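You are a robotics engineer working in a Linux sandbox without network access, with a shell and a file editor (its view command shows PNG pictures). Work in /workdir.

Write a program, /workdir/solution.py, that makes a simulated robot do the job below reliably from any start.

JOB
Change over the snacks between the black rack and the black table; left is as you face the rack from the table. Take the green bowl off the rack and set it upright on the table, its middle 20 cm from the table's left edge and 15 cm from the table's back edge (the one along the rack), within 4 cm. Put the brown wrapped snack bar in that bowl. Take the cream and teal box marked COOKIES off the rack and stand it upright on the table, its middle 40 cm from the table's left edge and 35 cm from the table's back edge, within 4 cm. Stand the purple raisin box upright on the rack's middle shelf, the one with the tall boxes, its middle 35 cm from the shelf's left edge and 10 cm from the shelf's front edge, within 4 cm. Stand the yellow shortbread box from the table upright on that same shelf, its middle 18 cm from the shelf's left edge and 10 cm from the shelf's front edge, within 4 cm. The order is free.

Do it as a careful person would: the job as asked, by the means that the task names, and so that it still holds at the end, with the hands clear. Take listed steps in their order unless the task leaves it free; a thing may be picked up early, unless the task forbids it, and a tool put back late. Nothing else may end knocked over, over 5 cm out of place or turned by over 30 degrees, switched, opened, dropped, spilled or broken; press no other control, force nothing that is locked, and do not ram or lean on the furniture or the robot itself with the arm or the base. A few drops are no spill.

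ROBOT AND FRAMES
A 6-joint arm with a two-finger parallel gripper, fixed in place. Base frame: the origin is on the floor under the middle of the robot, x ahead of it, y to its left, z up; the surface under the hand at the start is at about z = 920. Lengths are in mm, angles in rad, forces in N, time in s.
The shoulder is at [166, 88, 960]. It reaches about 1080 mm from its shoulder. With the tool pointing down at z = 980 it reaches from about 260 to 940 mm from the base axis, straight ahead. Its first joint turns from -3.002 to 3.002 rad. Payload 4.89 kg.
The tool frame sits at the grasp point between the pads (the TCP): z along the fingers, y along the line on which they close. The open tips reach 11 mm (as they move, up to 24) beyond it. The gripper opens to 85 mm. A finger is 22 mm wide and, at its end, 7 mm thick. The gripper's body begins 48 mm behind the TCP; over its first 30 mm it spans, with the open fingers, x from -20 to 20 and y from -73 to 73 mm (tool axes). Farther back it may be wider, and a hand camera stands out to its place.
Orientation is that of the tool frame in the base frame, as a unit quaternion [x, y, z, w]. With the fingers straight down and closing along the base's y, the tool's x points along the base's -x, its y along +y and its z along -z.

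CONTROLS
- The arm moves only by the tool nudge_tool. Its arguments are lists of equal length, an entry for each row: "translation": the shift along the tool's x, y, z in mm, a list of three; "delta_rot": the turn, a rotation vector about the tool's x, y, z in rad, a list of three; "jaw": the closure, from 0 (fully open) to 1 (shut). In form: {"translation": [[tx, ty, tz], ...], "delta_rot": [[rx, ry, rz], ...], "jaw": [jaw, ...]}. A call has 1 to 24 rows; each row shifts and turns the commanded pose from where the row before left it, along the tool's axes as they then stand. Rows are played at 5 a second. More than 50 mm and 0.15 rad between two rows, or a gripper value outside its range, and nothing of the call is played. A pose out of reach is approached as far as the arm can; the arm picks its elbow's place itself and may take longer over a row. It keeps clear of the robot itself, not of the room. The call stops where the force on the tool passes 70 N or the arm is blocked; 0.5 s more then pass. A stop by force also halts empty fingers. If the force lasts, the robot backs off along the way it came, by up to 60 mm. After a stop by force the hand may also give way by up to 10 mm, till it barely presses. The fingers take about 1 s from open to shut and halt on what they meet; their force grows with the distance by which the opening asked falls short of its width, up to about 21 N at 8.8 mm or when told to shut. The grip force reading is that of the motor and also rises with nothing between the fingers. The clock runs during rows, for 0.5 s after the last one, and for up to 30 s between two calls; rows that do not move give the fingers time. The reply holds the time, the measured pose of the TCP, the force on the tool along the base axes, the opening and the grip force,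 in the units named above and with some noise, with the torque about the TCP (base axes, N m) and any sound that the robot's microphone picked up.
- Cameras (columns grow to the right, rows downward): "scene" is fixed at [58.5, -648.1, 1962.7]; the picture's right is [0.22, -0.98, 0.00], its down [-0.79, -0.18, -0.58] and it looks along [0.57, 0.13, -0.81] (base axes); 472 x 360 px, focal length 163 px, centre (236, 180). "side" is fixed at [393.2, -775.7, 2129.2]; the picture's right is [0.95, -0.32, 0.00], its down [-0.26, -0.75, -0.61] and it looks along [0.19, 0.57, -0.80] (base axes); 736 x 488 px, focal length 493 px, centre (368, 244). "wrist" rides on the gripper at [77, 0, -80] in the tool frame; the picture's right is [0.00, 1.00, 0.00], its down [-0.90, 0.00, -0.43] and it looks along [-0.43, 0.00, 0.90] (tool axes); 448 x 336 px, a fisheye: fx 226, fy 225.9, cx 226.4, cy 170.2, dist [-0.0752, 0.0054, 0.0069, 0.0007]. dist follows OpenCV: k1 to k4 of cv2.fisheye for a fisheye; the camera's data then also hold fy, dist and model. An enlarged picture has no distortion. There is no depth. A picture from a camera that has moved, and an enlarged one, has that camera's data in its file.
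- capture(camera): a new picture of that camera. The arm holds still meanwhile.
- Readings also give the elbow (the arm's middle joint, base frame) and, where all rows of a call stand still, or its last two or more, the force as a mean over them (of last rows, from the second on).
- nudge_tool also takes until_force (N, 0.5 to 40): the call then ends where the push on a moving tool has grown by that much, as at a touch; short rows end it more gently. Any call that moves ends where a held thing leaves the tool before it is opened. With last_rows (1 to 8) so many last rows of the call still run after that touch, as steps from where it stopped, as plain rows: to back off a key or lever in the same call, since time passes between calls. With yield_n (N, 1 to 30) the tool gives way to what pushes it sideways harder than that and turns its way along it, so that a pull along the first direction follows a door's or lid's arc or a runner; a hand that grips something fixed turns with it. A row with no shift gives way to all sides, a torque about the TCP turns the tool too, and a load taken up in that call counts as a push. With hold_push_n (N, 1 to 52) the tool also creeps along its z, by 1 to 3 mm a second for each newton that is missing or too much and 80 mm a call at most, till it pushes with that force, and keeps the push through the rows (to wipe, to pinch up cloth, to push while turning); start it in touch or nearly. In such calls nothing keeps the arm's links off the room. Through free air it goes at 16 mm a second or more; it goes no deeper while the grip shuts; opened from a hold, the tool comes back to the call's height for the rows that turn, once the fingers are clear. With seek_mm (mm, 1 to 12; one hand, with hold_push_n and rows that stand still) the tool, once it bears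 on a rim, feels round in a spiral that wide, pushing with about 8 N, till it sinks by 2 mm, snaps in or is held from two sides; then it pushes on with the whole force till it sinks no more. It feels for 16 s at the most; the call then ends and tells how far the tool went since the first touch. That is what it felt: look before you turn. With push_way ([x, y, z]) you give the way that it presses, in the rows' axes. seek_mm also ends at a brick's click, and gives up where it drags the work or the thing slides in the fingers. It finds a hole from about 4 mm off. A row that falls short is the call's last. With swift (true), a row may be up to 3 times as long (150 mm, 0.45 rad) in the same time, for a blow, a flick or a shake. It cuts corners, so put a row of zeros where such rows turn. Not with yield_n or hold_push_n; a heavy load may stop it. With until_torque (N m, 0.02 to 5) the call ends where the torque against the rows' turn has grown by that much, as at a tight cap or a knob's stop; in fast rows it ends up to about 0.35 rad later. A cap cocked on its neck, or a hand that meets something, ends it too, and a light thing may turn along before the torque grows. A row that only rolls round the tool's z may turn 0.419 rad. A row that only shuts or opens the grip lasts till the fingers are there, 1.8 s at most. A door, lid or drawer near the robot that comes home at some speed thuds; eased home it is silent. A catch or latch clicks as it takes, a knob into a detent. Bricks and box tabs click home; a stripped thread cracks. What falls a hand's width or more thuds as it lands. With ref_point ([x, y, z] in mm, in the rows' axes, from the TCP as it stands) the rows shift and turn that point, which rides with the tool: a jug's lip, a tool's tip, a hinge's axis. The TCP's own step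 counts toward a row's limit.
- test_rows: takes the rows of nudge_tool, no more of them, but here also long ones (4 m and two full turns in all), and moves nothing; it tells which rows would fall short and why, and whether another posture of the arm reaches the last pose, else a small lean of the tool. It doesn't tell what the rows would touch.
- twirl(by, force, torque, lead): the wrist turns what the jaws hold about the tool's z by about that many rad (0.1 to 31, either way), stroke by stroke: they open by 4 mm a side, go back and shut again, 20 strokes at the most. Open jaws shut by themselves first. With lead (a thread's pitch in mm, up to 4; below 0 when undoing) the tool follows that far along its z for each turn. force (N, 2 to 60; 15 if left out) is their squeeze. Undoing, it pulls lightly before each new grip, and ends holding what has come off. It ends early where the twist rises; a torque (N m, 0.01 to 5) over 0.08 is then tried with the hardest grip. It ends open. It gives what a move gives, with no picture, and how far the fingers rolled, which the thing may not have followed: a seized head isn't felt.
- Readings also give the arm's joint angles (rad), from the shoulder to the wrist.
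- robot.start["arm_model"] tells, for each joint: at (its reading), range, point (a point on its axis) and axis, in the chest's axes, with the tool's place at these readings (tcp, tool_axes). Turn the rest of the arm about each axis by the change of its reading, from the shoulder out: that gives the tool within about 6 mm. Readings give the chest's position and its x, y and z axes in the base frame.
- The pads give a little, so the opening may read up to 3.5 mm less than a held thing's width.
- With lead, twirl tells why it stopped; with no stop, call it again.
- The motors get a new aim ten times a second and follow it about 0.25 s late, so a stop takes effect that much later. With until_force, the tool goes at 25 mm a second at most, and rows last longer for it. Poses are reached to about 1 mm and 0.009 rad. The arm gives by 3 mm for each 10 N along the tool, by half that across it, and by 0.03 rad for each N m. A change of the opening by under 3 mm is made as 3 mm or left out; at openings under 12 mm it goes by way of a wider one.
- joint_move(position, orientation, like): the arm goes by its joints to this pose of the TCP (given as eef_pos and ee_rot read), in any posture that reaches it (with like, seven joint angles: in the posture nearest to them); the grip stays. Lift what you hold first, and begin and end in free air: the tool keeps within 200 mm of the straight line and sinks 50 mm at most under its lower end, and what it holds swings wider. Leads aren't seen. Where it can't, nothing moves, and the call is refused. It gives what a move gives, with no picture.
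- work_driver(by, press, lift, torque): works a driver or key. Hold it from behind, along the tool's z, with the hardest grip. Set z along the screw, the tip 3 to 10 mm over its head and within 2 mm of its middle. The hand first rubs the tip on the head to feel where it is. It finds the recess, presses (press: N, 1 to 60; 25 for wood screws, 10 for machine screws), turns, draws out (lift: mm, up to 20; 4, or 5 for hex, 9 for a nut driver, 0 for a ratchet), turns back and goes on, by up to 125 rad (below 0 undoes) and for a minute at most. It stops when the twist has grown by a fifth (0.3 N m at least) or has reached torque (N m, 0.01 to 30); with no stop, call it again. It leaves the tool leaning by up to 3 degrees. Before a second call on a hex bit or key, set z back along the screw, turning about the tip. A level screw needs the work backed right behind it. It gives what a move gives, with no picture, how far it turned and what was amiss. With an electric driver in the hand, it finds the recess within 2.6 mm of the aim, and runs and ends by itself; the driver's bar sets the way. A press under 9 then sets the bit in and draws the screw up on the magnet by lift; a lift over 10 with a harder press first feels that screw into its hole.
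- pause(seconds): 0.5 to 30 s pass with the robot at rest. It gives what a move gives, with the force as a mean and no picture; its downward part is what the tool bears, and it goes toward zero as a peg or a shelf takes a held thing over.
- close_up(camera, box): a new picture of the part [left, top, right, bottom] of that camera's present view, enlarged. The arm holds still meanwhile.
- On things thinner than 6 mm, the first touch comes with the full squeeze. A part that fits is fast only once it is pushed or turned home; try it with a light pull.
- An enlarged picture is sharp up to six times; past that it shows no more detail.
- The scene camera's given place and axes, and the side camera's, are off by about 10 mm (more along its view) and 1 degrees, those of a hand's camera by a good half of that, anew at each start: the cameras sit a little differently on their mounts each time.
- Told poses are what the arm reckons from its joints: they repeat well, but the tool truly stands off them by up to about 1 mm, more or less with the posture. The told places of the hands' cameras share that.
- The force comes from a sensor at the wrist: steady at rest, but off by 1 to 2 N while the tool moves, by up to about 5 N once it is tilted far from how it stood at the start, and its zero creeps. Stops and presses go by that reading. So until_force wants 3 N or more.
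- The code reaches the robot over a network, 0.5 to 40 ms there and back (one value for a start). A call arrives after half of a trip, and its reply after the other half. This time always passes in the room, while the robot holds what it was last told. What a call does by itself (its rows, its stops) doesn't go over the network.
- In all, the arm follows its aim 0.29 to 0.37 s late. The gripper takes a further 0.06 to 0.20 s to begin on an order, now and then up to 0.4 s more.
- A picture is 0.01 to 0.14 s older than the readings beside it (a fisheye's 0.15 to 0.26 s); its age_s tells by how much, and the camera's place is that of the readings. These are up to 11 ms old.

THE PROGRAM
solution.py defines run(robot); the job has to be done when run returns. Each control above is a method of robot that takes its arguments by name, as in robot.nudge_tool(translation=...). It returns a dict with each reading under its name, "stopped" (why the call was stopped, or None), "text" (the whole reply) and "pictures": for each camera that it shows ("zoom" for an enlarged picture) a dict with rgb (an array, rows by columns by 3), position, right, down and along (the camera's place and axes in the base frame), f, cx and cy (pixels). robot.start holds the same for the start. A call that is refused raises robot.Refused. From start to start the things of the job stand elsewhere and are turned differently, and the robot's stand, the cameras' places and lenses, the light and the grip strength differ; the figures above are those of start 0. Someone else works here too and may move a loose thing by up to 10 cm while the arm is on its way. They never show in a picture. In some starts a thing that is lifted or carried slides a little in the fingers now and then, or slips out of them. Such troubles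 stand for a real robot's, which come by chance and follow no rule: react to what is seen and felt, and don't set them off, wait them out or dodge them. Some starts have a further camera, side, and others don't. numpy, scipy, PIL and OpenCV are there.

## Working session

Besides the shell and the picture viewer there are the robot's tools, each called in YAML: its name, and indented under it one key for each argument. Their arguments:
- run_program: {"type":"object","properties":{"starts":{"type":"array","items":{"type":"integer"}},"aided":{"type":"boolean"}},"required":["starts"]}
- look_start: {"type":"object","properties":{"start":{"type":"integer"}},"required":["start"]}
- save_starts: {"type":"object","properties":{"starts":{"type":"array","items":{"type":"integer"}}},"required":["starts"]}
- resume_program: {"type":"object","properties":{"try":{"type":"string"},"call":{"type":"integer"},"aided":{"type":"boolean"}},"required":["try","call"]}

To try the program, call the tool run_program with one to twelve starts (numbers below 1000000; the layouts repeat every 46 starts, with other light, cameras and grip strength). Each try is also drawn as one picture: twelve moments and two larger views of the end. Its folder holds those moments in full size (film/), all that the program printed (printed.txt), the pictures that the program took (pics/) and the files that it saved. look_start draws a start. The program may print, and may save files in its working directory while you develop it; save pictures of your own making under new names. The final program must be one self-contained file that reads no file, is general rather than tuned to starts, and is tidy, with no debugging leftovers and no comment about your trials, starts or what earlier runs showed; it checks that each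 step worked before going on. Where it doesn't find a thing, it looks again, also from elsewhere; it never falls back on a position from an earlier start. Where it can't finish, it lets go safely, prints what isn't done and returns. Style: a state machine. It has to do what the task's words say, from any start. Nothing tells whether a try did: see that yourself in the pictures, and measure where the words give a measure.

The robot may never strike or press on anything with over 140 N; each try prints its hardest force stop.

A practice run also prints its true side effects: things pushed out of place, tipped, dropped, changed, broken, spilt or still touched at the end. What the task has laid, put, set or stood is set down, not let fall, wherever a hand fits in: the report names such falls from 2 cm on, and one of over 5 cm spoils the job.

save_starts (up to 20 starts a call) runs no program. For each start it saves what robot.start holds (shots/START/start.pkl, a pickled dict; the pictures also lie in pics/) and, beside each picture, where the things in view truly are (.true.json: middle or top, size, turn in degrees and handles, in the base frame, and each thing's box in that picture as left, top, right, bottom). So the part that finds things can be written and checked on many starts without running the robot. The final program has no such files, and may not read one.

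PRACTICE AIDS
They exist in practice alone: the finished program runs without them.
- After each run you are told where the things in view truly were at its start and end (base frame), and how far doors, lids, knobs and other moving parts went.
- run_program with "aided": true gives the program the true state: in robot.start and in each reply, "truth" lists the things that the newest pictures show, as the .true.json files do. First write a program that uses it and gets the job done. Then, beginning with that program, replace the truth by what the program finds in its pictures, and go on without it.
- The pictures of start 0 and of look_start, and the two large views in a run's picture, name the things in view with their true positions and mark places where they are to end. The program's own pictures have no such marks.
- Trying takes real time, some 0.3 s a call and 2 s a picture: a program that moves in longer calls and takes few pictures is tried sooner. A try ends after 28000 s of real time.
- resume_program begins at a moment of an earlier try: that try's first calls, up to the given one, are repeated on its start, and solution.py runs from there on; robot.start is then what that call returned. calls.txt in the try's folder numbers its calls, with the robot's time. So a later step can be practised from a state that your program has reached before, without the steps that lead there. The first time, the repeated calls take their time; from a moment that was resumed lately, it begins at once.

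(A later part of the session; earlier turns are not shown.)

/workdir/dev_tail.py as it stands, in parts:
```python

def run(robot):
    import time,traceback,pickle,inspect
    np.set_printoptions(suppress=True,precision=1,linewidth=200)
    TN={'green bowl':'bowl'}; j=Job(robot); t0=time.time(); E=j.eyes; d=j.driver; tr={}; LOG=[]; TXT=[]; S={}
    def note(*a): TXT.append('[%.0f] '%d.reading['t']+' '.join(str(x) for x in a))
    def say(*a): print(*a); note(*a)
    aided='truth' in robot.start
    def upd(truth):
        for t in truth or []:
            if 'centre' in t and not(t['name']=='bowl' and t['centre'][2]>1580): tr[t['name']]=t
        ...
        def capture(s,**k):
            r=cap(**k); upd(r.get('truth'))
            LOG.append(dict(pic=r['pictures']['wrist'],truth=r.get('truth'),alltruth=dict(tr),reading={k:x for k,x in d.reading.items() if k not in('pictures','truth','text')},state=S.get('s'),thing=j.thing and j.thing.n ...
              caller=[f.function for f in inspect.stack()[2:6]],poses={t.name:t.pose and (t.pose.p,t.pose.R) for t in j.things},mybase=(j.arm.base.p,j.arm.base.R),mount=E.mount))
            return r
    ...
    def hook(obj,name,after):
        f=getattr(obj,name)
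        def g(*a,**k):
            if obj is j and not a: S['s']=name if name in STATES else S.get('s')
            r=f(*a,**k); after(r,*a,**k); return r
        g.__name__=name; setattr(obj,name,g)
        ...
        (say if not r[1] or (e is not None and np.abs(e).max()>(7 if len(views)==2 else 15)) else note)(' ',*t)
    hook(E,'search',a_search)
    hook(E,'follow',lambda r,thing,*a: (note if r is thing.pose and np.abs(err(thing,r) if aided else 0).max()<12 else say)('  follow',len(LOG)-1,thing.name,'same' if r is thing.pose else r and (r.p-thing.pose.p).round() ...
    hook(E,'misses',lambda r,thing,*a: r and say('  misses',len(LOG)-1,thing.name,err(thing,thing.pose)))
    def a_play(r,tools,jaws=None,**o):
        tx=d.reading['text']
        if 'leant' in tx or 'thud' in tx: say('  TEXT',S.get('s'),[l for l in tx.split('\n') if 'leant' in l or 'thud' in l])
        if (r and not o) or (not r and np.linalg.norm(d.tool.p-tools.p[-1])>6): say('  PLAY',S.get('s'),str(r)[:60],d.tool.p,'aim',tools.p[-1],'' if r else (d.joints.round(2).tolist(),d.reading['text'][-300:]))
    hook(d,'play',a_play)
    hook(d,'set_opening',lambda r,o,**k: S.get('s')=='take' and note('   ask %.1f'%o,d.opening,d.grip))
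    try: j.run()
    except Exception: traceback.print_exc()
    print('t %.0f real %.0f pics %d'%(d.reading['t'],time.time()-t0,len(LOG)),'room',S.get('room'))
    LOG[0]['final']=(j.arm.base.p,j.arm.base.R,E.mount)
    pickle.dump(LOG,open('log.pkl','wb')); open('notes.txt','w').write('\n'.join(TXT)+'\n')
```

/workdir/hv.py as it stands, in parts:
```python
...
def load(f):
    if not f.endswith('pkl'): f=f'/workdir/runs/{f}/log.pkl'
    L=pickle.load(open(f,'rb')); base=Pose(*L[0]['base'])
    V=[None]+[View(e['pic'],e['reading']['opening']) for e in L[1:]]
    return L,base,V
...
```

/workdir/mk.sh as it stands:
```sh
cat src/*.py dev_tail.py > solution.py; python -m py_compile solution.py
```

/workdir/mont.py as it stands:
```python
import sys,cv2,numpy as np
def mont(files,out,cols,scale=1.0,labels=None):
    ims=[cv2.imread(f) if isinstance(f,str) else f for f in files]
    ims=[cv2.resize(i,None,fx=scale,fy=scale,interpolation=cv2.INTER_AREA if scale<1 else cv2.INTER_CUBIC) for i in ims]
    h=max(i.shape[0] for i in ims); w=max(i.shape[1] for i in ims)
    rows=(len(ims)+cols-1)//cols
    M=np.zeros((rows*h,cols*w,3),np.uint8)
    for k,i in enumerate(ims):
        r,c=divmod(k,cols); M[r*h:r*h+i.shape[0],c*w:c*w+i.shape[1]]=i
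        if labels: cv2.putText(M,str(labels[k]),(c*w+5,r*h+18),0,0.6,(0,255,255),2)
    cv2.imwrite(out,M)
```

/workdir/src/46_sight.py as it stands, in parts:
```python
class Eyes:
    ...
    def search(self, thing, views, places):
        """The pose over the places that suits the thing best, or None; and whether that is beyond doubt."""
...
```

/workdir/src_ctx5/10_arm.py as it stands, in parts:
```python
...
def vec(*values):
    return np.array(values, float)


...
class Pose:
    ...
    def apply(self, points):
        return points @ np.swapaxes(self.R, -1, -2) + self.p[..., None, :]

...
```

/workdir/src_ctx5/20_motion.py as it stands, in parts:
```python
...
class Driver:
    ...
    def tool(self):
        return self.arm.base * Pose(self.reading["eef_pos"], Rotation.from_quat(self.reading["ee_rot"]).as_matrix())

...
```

View /workdir/runs/051_start1023/film.png

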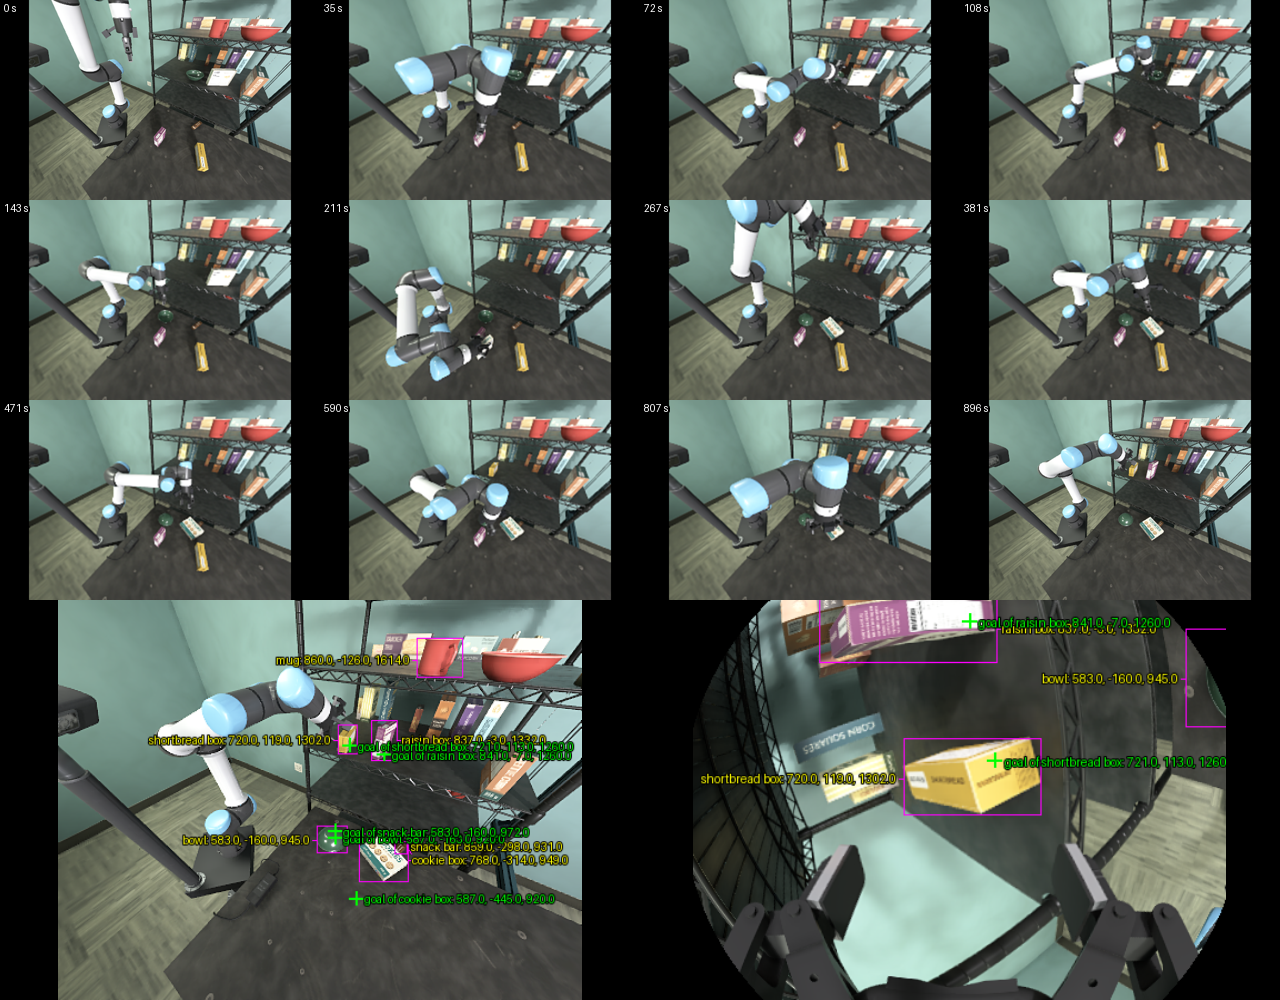

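```bash
cd /workdir; ls runs/051_start1023/film runs/051_start1023; python - <<'E'
import cv2,glob
from mont import mont
F=sorted(glob.glob('runs/051_start1023/film/*'))
a=cv2.imread([f for f in F if '211' in f or '05' in f.split('/')[-1][:3]][0]); print(a.shape)
import pickle
L=pickle.load(open('runs/051_start1023/log.pkl','rb'))
c=cv2.resize(a[150:360,100:380],None,fx=3,fy=3,interpolation=cv2.INTER_CUBIC)
mont([c,cv2.resize(L[18]['pic']['rgb'][...,::-1],(840,630))],'v/a.png',2)
E
grep -n -i -E 'carry|lift' runs/051_start1023/printed.txt | cut -c1-100 | head -20
```

```text
runs/051_start1023:
calls.txt
film
film.png
log.pkl
notes.txt
pics
printed.txt
solution.py

runs/051_start1023/film:
00_0s.png
01_35s.png
02_72s.png
03_108s.png
04_143s.png
05_211s.png
06_267s.png
07_381s.png
08_471s.png
09_590s.png
10_807s.png
11_896s.png
(400, 640, 3)
1:  PLAY carry None [ 399.4 -412.6 1074.7] aim [ 400. -413. 1056.] ([-1.27, 0.57, 1.14, 1.09, 0.72, 
2:carry: the arm fell short
3:  PLAY lift None [ 355.5 -417.6 1108.5] aim [ 354.4 -412.2 1126.7] ([-1.31, 0.48, 1.19, 0.96, 0.73
4:  PLAY carry None [ 388.  -414.1 1075.3] aim [ 389.1 -412.  1056. ] ([-1.3, 0.46, 1.34, 1.31, 0.65
5:carry: the arm fell short
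6:  PLAY lift None [ 389.2 -413.9 1108.1] aim [ 388.  -414.1 1127.3] ([-1.31, 0.45, 1.29, 1.21, 0.62
7:  PLAY carry None [ 377.8 -411.5 1074.8] aim [ 378.5 -409.2 1056. ] ([-1.32, 0.34, 1.57, 1.64, 0.5
8:carry: the arm fell short
9:  PLAY lift None [ 332.9 -411.2 1108.3] aim [ 332.8 -411.2 1126.8] ([-1.37, 0.23, 1.62, 1.46, 0.57
10:  PLAY carry None [ 420.9 -414.3 1068.5] aim [ 421.5 -409.2 1056. ] ([-1.2, 0.9, 0.56, 0.62, 0.92
11:carry: the arm fell short
12:  PLAY lift None [ 421.7 -412.1 1108. ] aim [ 420.9 -414.3 1120.5] ([-1.2, 0.97, 0.32, 0.41, 0.9,
13:  PLAY carry None [ 410.5 -420.1 1074.3] aim [ 410.9 -412.  1056. ] ([-1.24, 0.73, 0.86, 0.84, 0.
14:carry: the arm fell short
15:  PLAY lift None [ 365. -414. 1109.] aim [ 365.5 -419.3 1126.3] ([-1.27, 0.62, 0.96, 0.76, 0.82, 
16:  TEXT carry ['heard: thud']
17:  PLAY carry stopped in row 24: the held thing left the tool; the command [ 280.3   73.7 1400.6] 
18:carry: the cookie box has left the fingers
```

View /workdir/v/a.png

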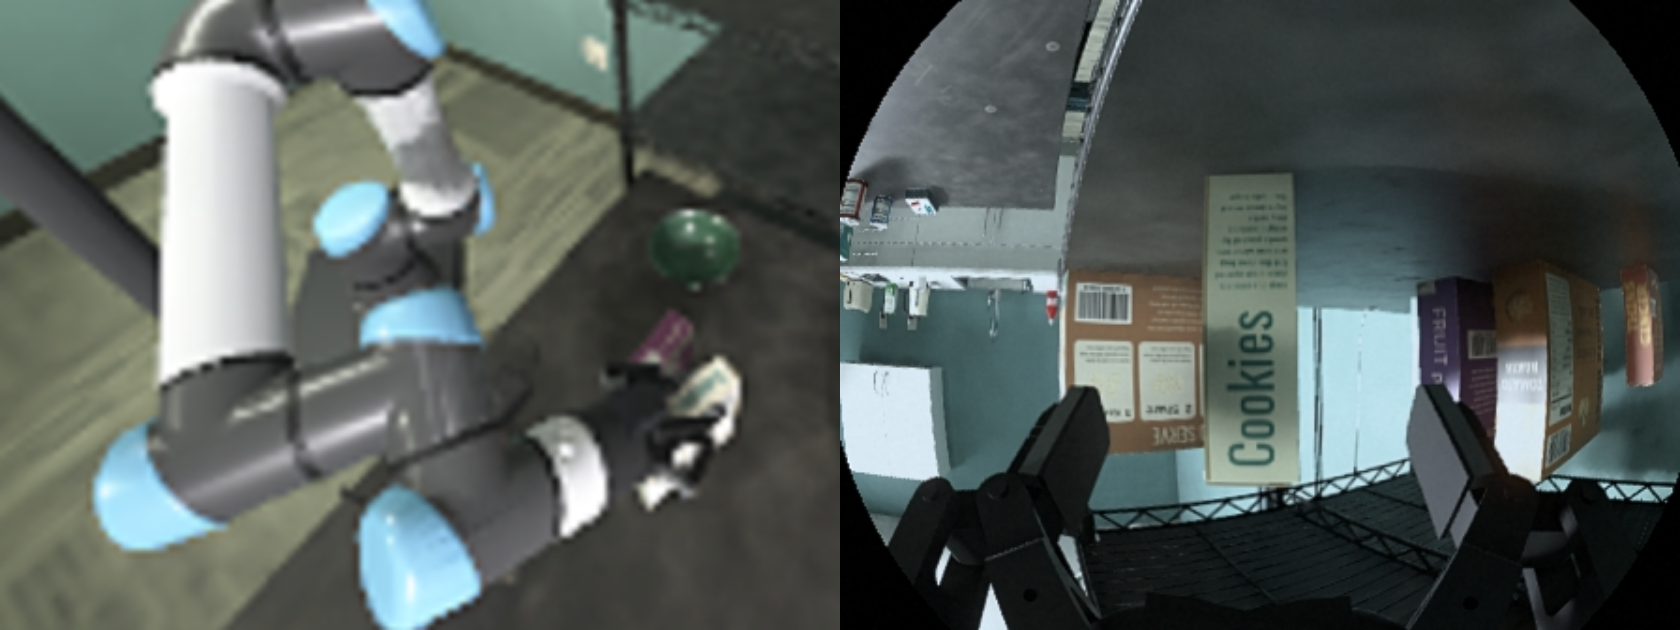

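```bash
cd /workdir; python - <<'E'
import pickle,glob,re
L=pickle.load(open('runs/051_start1023/log.pkl','rb'))
print(L[18]['alltruth']['cookie box']); print(L[30]['alltruth']['cookie box']); print(L[32]['alltruth']['bowl']); print(L[18]['reading'])
import collections
D=collections.defaultdict(list)
for f in sorted(glob.glob('runs/*/notes.txt')):
    cur=None
    for l in open(f):
        m=re.search(r'PLAN (\w+) \w+ az\S+ dip(\S+)',l)
        if m: cur=m[1]; dip=m[2]
        m=re.search(r'\] down dz (\S+)',l)
        if m and cur: D[cur].append(round(float(m[1])))
for k,v in D.items(): print(k,len(v),sorted(v)[::-1][:24])
E
python - <<'E'
s=open('/workdir/dev_tail.py').read()
s=s.replace("    hook(d,'play',a_play)\n","""    hook(d,'play',a_play)
    def a_hold(r,*a,**o):
        if WATCH and j.hold is not None and S.get('s') in('lift','carry','set_down') and isinstance(j.thing,Box):
            d.robot.capture(camera='wrist'); t=tr[j.thing.name]; c=j.arm.base.apply(vec(*t['centre'])[None])[0]; e=d.tool*j.hold
            note('   inhand',len(LOG)-1,S.get('s'),'tool',d.tool.p.round(),'want',((e.p-d.tool.p)@e.R).round(),'is',((c-d.tool.p)@e.R).round(),'grip',d.grip,d.opening,'T',np.round(d.reading['ft_torque'],2).tolist(),'F',d.force)
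    hook(d,'play',a_hold)
""").replace("def run(robot):\n","WATCH=True\ndef run(robot):\n")
open('/workdir/dev_tail.py','w').write(s)
E
sh mk.sh
```

```text
{'name': 'cookie box', 'centre': [995.0, -155.0, 1327.0], 'size': [162.0, 37.0, 124.0], 'yaw': 165.0, 'tilt': 0, 'foot_top_z': [1265.0, 1389.0]}
{'name': 'cookie box', 'centre': [768.0, -314.0, 949.0], 'size': [162.0, 37.0, 124.0], 'yaw': -75.0, 'tilt': 80, 'foot_top_z': [920.0, 979.0]}
{'name': 'bowl', 'centre': [583.0, -160.0, 945.0], 'size': [144.0, 140.0, 49.0], 'yaw': 129.0, 'tilt': 180, 'foot_top_z': [920.0, 969.0]}
{'stopped': None, 't': 175.5, 'eef_pos': [863.4, -116.4, 1360.5], 'ee_rot': [0.118, 0.859, -0.066, 0.494], 'wrist_force': [-0.5, 2.1, -0.2], 'mean force': [-0.5, 2.16, -0.27], 'ft_torque': [-0.22, -0.07, -0.23], 'opening': 85.2, 'grasp_force': 0.1, 'joint angles': [-0.325, 0.36, 0.0, 1.115, 2.515, 1.524, -0.024], 'elbow': [203.9, -40.9, 1358.0], 'chest position': [-0.1, 0.0, 960.0], 'chest axes': [[1.0, 0.0, 0.0], [0.0, 1.0, 0.0], [0.0, 0.0, 1.0]]}
green 52 [12, 8, 8, 6, 6, 5, 4, 3, 3, 3, 2, 2, 2, 2, 1, 1, 1, 1, 1, 1, 1, 1, 0, 0]
cookie 65 [41, 36, 26, 25, 24, 20, 19, 15, 14, 14, 14, 12, 8, 7, 3, 3, 3, 3, 2, 2, 1, 1, 1, 1]
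shortbread 54 [29, 16, 8, 8, 7, 7, 6, 6, 4, 2, 2, 2, 2, 1, 1, 1, 1, 1, 1, 1, 1, 1, 1, 1]
raisin 51 [29, 17, 10, 10, 9, 9, 8, 6, 6, 6, 5, 5, 5, 2, 1, 1, 1, 1, 1, 1, 1, 1, 1, 1]
snack 50 [-1, -4, -4, -4, -4, -5, -5, -5, -5, -5, -5, -5, -5, -5, -5, -5, -5, -5, -5, -5, -6, -6, -6, -6]
```

run_program:
  starts: [1023,105,111,148]
  aided: true

```text
start 1023: the program ran to its end; ended at 520 s after 227 calls; force stops 0; side effects: none; picture: runs/052_start1023/film.png
truly, at the start (base frame, mm): bowl middle [856.0, -32.0, 1290.0], turned 59.0 degrees; black table top [780.0, -729.0, 920.0], turned -45.0 degrees; cookie box middle [995.0, -155.0, 1327.0], turned 165.0 degrees; raisin box middle [479.0, -349.0, 987.0], turned -140.0 degrees; rack's box shelf top [1048.0, 82.0, 1265.0], turned -45.0 degrees; shortbread box middle [725.0, -530.0, 957.0], turned 67.0 degrees; snack bar middle [844.0, -292.0, 931.0], turned -158.0 degrees
truly, at the end (base frame, mm): bowl middle [589.0, -156.0, 945.0], turned -173.0 degrees; black table top [780.0, -729.0, 920.0], turned -45.0 degrees; cookie box middle [587.0, -443.0, 982.0], turned -135.0 degrees; raisin box middle [838.0, -5.0, 1332.0], turned -145.0 degrees; rack's box shelf top [1048.0, 82.0, 1265.0], turned -45.0 degrees; shortbread box middle [723.0, 119.0, 1302.0], turned -125.0 degrees; snack bar middle [580.0, -152.0, 959.0], turned 165.0 degrees; mug middle [860.0, -126.0, 1614.0], turned -98.0 degrees; bowl middle [982.0, -233.0, 1602.0], turned -45.0 degrees
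truly, parts that move: pastry box flap turns from 0 (shut) to 170 (open) degrees: -0 at the start, -0 to -0 on the way, -0 at the end
All done.
t 520 real 429 pics 61 room [ 2.2 -1.9  0.1]

start 105: the program ran to its end; ended at 706 s after 316 calls; force stops 0; side effects: none; picture: runs/052_start105/film.png
truly, at the start (base frame, mm): bowl middle [837.0, 5.0, 1290.0], turned 37.0 degrees; black table top [815.0, -694.0, 920.0], turned -45.0 degrees; cookie box middle [1069.0, -79.0, 1327.0], turned 28.0 degrees; raisin box middle [565.0, -303.0, 987.0], turned 39.0 degrees; rack's box shelf top [1083.0, 118.0, 1265.0], turned -45.0 degrees; shortbread box middle [830.0, -398.0, 957.0], turned 164.0 degrees; snack bar middle [906.0, -244.0, 931.0], turned -49.0 degrees
truly, at the end (base frame, mm): bowl middle [622.0, -130.0, 945.0], turned 88.0 degrees; black table top [815.0, -694.0, 920.0], turned -45.0 degrees; cookie box middle [622.0, -405.0, 982.0], turned 56.0 degrees; raisin box middle [875.0, 29.0, 1332.0], turned 44.0 degrees; rack's box shelf top [1083.0, 118.0, 1265.0], turned -45.0 degrees; shortbread box middle [755.0, 149.0, 1302.0], turned -145.0 degrees; snack bar middle [613.0, -128.0, 959.0], turned 165.0 degrees; mug middle [896.0, -90.0, 1614.0], turned -98.0 degrees; bowl middle [1018.0, -197.0, 1602.0], turned -45.0 degrees
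truly, parts that move: pastry box flap turns from 0 (shut) to 170 (open) degrees: -0 at the start, -0 to -0 on the way, -0 at the end; left table drawer slides from 0 (shut) to 330 (open) mm: 0 at the start, 0 to 0 on the way, 0 at the end
  TEXT carry ['heard: thud']
  PLAY carry stopped in row 14: the held thing left the tool; the command [ 312.  -174.1 1016. ] aim [ 264.  -132.9 1015.9] 
carry: the green bowl has left the fingers
  follow 18 green bowl [51.  9.  0.] err [39.7 36.7  0. ]
The green bowl is not where it was.
  down cookie box dz 24
All done.
t 706 real 592 pics 82 room [2.4 0.3 0.1]

start 111: the program ran to its end; ended at 634 s after 294 calls; force stops 0; side effects: shortbread box tipped; picture: runs/052_start111/film.png
truly, at the start (base frame, mm): bowl middle [802.0, -49.0, 1290.0], turned -82.0 degrees; black table top [745.0, -764.0, 920.0], turned -45.0 degrees; cookie box middle [968.0, -205.0, 1327.0], turned -5.0 degrees; raisin box middle [448.0, -362.0, 987.0], turned -125.0 degrees; rack's box shelf top [1012.0, 47.0, 1265.0], turned -45.0 degrees; shortbread box middle [725.0, -532.0, 957.0], turned 12.0 degrees; snack bar middle [815.0, -398.0, 931.0], turned -42.0 degrees
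truly, at the end (base frame, mm): bowl middle [554.0, -196.0, 945.0], turned 39.0 degrees; black table top [745.0, -764.0, 920.0], turned -45.0 degrees; cookie box middle [551.0, -480.0, 982.0], turned 45.0 degrees; raisin box middle [794.0, -52.0, 1332.0], turned -145.0 degrees; rack's box shelf top [1012.0, 47.0, 1265.0], turned -45.0 degrees; shortbread box middle [688.0, 80.0, 1302.0], turned 45.0 degrees; snack bar middle [548.0, -191.0, 959.0], turned -30.0 degrees; mug middle [825.0, -161.0, 1614.0], turned -98.0 degrees; bowl middle [947.0, -268.0, 1602.0], turned -45.0 degrees; kettle corn box middle [1081.0, -326.0, 1345.0], turned 41.0 degrees; mug middle [1060.0, -396.0, 1613.0], turned -97.0 degrees
truly, parts that move: pastry box flap turns from 0 (shut) to 170 (open) degrees: -0 at the start, -0 to -0 on the way, -0 at the end; left table drawer slides from 0 (shut) to 330 (open) mm: 0 at the start, 0 to 0 on the way, 0 at the end
  down raisin box dz 54
set_down: the shortbread box has left the fingers
  PLAY carry stopped in row 9: the held thing left the tool; the commande [ 299.8 -498.1 1138.6] aim [ 283.8 -200.6 1308.1] 
carry: the shortbread box has left the fingers
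  search 62 shortbread box 2 merit 1.98 [ 234. -530.  995.] yaw 160 tilt 90 err [-2.2  0.5 85.4]
  search 64 shortbread box 2 merit 2.10 [ 233. -530.  995.] yaw 160 tilt 90 err [-1.9 -0.6 86.3]
  follow 65 shortbread box same err [-1.9 -0.6 86.3]
All done.
t 634 real 531 pics 80 room [ 0.5 -2.   0.1]

start 148: the program ran to its end; ended at 593 s after 278 calls; force stops 0; side effects: none; picture: runs/052_start148/film.png
truly, at the start (base frame, mm): bowl middle [1018.0, 126.0, 1290.0], turned -41.0 degrees; black table top [886.0, -694.0, 920.0], turned -45.0 degrees; cookie box middle [1100.0, -106.0, 1327.0], turned 120.0 degrees; raisin box middle [571.0, -314.0, 987.0], turned 125.0 degrees; rack's box shelf top [1154.0, 118.0, 1265.0], turned -45.0 degrees; shortbread box middle [863.0, -438.0, 957.0], turned 45.0 degrees; snack bar middle [795.0, -66.0, 931.0], turned -35.0 degrees
truly, at the end (base frame, mm): bowl middle [691.0, -127.0, 945.0], turned 61.0 degrees; cookie box middle [692.0, -408.0, 982.0], turned -144.0 degrees; raisin box middle [945.0, 30.0, 1332.0], turned -165.0 degrees; shortbread box middle [827.0, 147.0, 1302.0], turned 75.0 degrees; snack bar middle [679.0, -127.0, 957.0], turned 0.0 degrees; mug middle [967.0, -90.0, 1614.0], turned -98.0 degrees; bowl middle [1088.0, -197.0, 1602.0], turned -45.0 degrees
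truly, parts that move: pastry box flap turns from 0 (shut) to 170 (open) degrees: -0 at the start, -0 to -0 on the way, -0 at the end
  tune 5 fit 0.75 [ 1.8  2.7 -0.8]
  STROKE [ 471.8  152.2 1327. ] 166.0 [ 376.1  192.8 1335.4] [[-0.79, 0.21, 0.57], [0.61, 0.27, 0.74], [-0.0, 0.94, -0.34]]
  down shortbread box dz 47
  down raisin box dz 19
All done.
t 593 real 488 pics 73 room [ 0.8 -0.3  0.2]
```

```bash
cd /workdir && ls && wc -l src/*.py && cat mk.sh && cat dev_tail.py && cat ed.py
```

```text
__pycache__
b1.py
b2.py
b3.py
b4.py
b5.py
c1.py
cal0.py
camlib.py
cmp.py
cols.npy
d1.py
dev_tail.py
dev_truth_eyes.py
dx0_0.npy
dx0_1.npy
e1.py
e2.py
e3.py
ed.py
ex_base.py
exp_base.py
f1.py
f2.py
f3.py
f4.py
f5.py
g1.py
hv.py
k1.py
kin0.py
lay.py
m1.py
m2.py
m3.py
mk.sh
mk_aided.sh
mont.py
mounts.pkl
o1.py
o1.txt
o2.txt
offl.py
p1.py
p1a.txt
p1a_old.txt
p1b.sh
p1b.txt
p1b_old.txt
p2.py
p3.py
p4.py
p5.py
p6.py
p6.sh
p6a.txt
p6b.txt
p7.py
peek.py
peek2.py
pics
probe_tail.py
r1.py
r2.py
r3.py
r4.py
r5.py
r6.py
room0.py
runs
s1.py
sc.py
shots
showlog.py
sl.py
solution.py
src
src_ctx3
src_ctx4
src_ctx5
start0
t1.py
t2.pkl
t2.py
t2s.py
t3.py
t4.py
t5.py
t6.py
t7.py
t8.py
t9.pkl
t9.py
tab.py
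tab2.py
v
v1.py
vf.pkl
vf.py
vf2.pkl
vf2.py
vf3.py
vf4.py
vh.py
vs.py
vs0.pkl
vs1.pkl
x1.py
x2.py
x3.py
x4.py
   25 src/00_head.py
  283 src/10_arm.py
  149 src/15_room.py
  233 src/20_motion.py
  329 src/30_plan.py
  153 src/40_eyes.py
   83 src/42_fit.py
  105 src/44_find.py
   98 src/46_sight.py
  343 src/50_job.py
 1801 total
cat src/*.py dev_tail.py > solution.py; python -m py_compile solution.py


WATCH=True
def run(robot):
    import time,traceback,pickle,inspect
    np.set_printoptions(suppress=True,precision=1,linewidth=200)
    TN={'green bowl':'bowl'}; j=Job(robot); t0=time.time(); E=j.eyes; d=j.driver; tr={}; LOG=[]; TXT=[]; S={}
    def note(*a): TXT.append('[%.0f] '%d.reading['t']+' '.join(str(x) for x in a))
    def say(*a): print(*a); note(*a)
    aided='truth' in robot.start
    def upd(truth):
        for t in truth or []:
            if 'centre' in t and not(t['name']=='bowl' and t['centre'][2]>1580): tr[t['name']]=t
    base=None
    if aided:
        T=[t for t in robot.start['truth'] if t['name']=='black table'][0]; upd(robot.start['truth'])
        base=(Pose(vec(*T['top'][:2],0),about_z(rad(T['yaw'])))*Pose([-737.2,414.5,0])).inverse()
    LOG.append(dict(start=robot.start,base=base and (base.p,base.R)))
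    def err(thing,pose):
        t=tr.get(TN.get(thing.name,thing.name))
        if t is None or pose is None: return None
        q=j.arm.base*Pose(t['centre'],about_z(rad(t['yaw'])))
        return vec(*((pose.p-q.p)@q.R)[:2],0 if isinstance(thing,Bowl) else np.degrees(wrap(pose.yaw-q.yaw,np.pi)))
    cap=robot.capture
    class R:
        Refused=robot.Refused
        def __getattr__(s,k): return getattr(robot,k)
        def capture(s,**k):
            r=cap(**k); upd(r.get('truth'))
            LOG.append(dict(pic=r['pictures']['wrist'],truth=r.get('truth'),alltruth=dict(tr),reading={k:x for k,x in d.reading.items() if k not in('pictures','truth','text')},state=S.get('s'),thing=j.thing and j.thing.name,hold=j.hold and (j.hold.p,j.hold.R),
              caller=[f.function for f in inspect.stack()[2:6]],poses={t.name:t.pose and (t.pose.p,t.pose.R) for t in j.things},mybase=(j.arm.base.p,j.arm.base.R),mount=E.mount))
            return r
    d.robot=R()
    def hook(obj,name,after):
        f=getattr(obj,name)
        def g(*a,**k):
            if obj is j and not a: S['s']=name if name in STATES else S.get('s')
            r=f(*a,**k); after(r,*a,**k); return r
        g.__name__=name; setattr(obj,name,g)
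    STATES='find_room survey choose approach swing_round take lift carry set_down release recover inspect give_up finish'.split()
    def st(name):
        def after(n):
            if name=='choose' and n.__name__=='approach' and j.plan.grip is None: say('  STROKE',j.thing.pose.p,np.degrees(j.thing.pose.yaw).round(),j.plan.stroke.tool.p,j.plan.stroke.tool.R.round(2).tolist())
            elif name=='choose' and n.__name__=='approach':
                z=j.plan.grip.tool.R[:,2]; note(f'PLAN {j.thing.name} az{np.degrees(np.arctan2(z[1],z[0])):.0f} dip{np.degrees(np.arcsin(-z[2])):.0f} cam{j.plan.grip.tool.R[2,0]:.1f} cost{j.plan.grip.cost:.0f} low{j.plan.low} to {j.plan.place.pose.p.round()}')
            if name=='take':
                note('took',d.opening,d.grip,'give %.2f'%d.give)
                if j.thing.grip_force and abs(d.grip-j.thing.grip_force)>5: say('  grip',j.thing.name,d.grip,d.opening)
            if name=='set_down':
                dz=d.tool.p[2]-j.place.tool.p[2]; note('down dz %.1f'%dz,d.force,d.opening,d.grip)
                if abs(dz)>12: say('  down',j.thing.name,'dz %.0f'%dz)
        return after
    for n in STATES: hook(j,n,st(n))
    def a_tune(fit,*a):
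        e=base and (j.arm.base*base.inverse()); S['room']=e and vec(*(e.apply(vec(300,-150,0)[None])[0]-[300,-150,0])[:2],np.degrees(e.yaw))
        note('tune',len(E.first_views),'fit %.2f'%fit,'mount',E.mount,'roomerr',S['room'])
        if fit<(0.75 if len(E.first_views)<6 else .92) or (e and np.abs(S['room']).max()>(25 if len(E.first_views)<6 else 6)): say('  tune',len(E.first_views),'fit %.2f'%fit,S['room'])
    hook(E,'fit_table',a_tune)
    ref=Finder.refine
    def refine(s,*a,**k):
        r=ref(s,*a,**k); S.setdefault('m',[]).append((r[1],r[0])); return r
    Finder.refine=refine
    def a_search(r,thing,views,places):
        M=S.pop('m'); m=max([x[0] for x in M if x[1] is r[0]] or [x[0] for x in M]); e=err(thing,r[0])
        t=('search',len(LOG)-1,thing.name,len(views),'merit %.2f'%m,r[0] and r[0].p.round(),r[0] and 'yaw %.0f tilt %.0f'%(np.degrees(r[0].yaw),np.degrees(r[0].tilt)),'err',e)
        (say if not r[1] or (e is not None and np.abs(e).max()>(7 if len(views)==2 else 15)) else note)(' ',*t)
    hook(E,'search',a_search)
    hook(E,'follow',lambda r,thing,*a: (note if r is thing.pose and np.abs(err(thing,r) if aided else 0).max()<12 else say)('  follow',len(LOG)-1,thing.name,'same' if r is thing.pose else r and (r.p-thing.pose.p).round(),'err',err(thing,thing.pose)))
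    hook(E,'misses',lambda r,thing,*a: r and say('  misses',len(LOG)-1,thing.name,err(thing,thing.pose)))
    def a_play(r,tools,jaws=None,**o):
        tx=d.reading['text']
        if 'leant' in tx or 'thud' in tx: say('  TEXT',S.get('s'),[l for l in tx.split('\n') if 'leant' in l or 'thud' in l])
        if (r and not o) or (not r and np.linalg.norm(d.tool.p-tools.p[-1])>6): say('  PLAY',S.get('s'),str(r)[:60],d.tool.p,'aim',tools.p[-1],'' if r else (d.joints.round(2).tolist(),d.reading['text'][-300:]))
    hook(d,'play',a_play)
    def a_hold(r,*a,**o):
        if WATCH and j.hold is not None and S.get('s') in('lift','carry','set_down') and isinstance(j.thing,Box):
            d.robot.capture(camera='wrist'); t=tr[j.thing.name]; c=j.arm.base.apply(vec(*t['centre'])[None])[0]; e=d.tool*j.hold
            note('   inhand',len(LOG)-1,S.get('s'),'tool',d.tool.p.round(),'want',((e.p-d.tool.p)@e.R).round(),'is',((c-d.tool.p)@e.R).round(),'grip',d.grip,d.opening,'T',np.round(d.reading['ft_torque'],2).tolist(),'F',d.force)
    hook(d,'play',a_hold)
    hook(d,'set_opening',lambda r,o,**k: S.get('s')=='take' and note('   ask %.1f'%o,d.opening,d.grip))
    try: j.run()
    except Exception: traceback.print_exc()
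    print('t %.0f real %.0f pics %d'%(d.reading['t'],time.time()-t0,len(LOG)),'room',S.get('room'))
    LOG[0]['final']=(j.arm.base.p,j.arm.base.R,E.mount)
    pickle.dump(LOG,open('log.pkl','wb')); open('notes.txt','w').write('\n'.join(TXT)+'\n')
def sub(f,a,b):
    f='/workdir/src/'+f; s=open(f).read(); assert s.count(a)==1,(f,a,s.count(a)); open(f,'w').write(s.replace(a,b))
def between(f,a,b,new):
    f='/workdir/src/'+f; s=open(f).read(); i=s.index(a); j=s.index(b,i); open(f,'w').write(s[:i]+new+s[j:])
```

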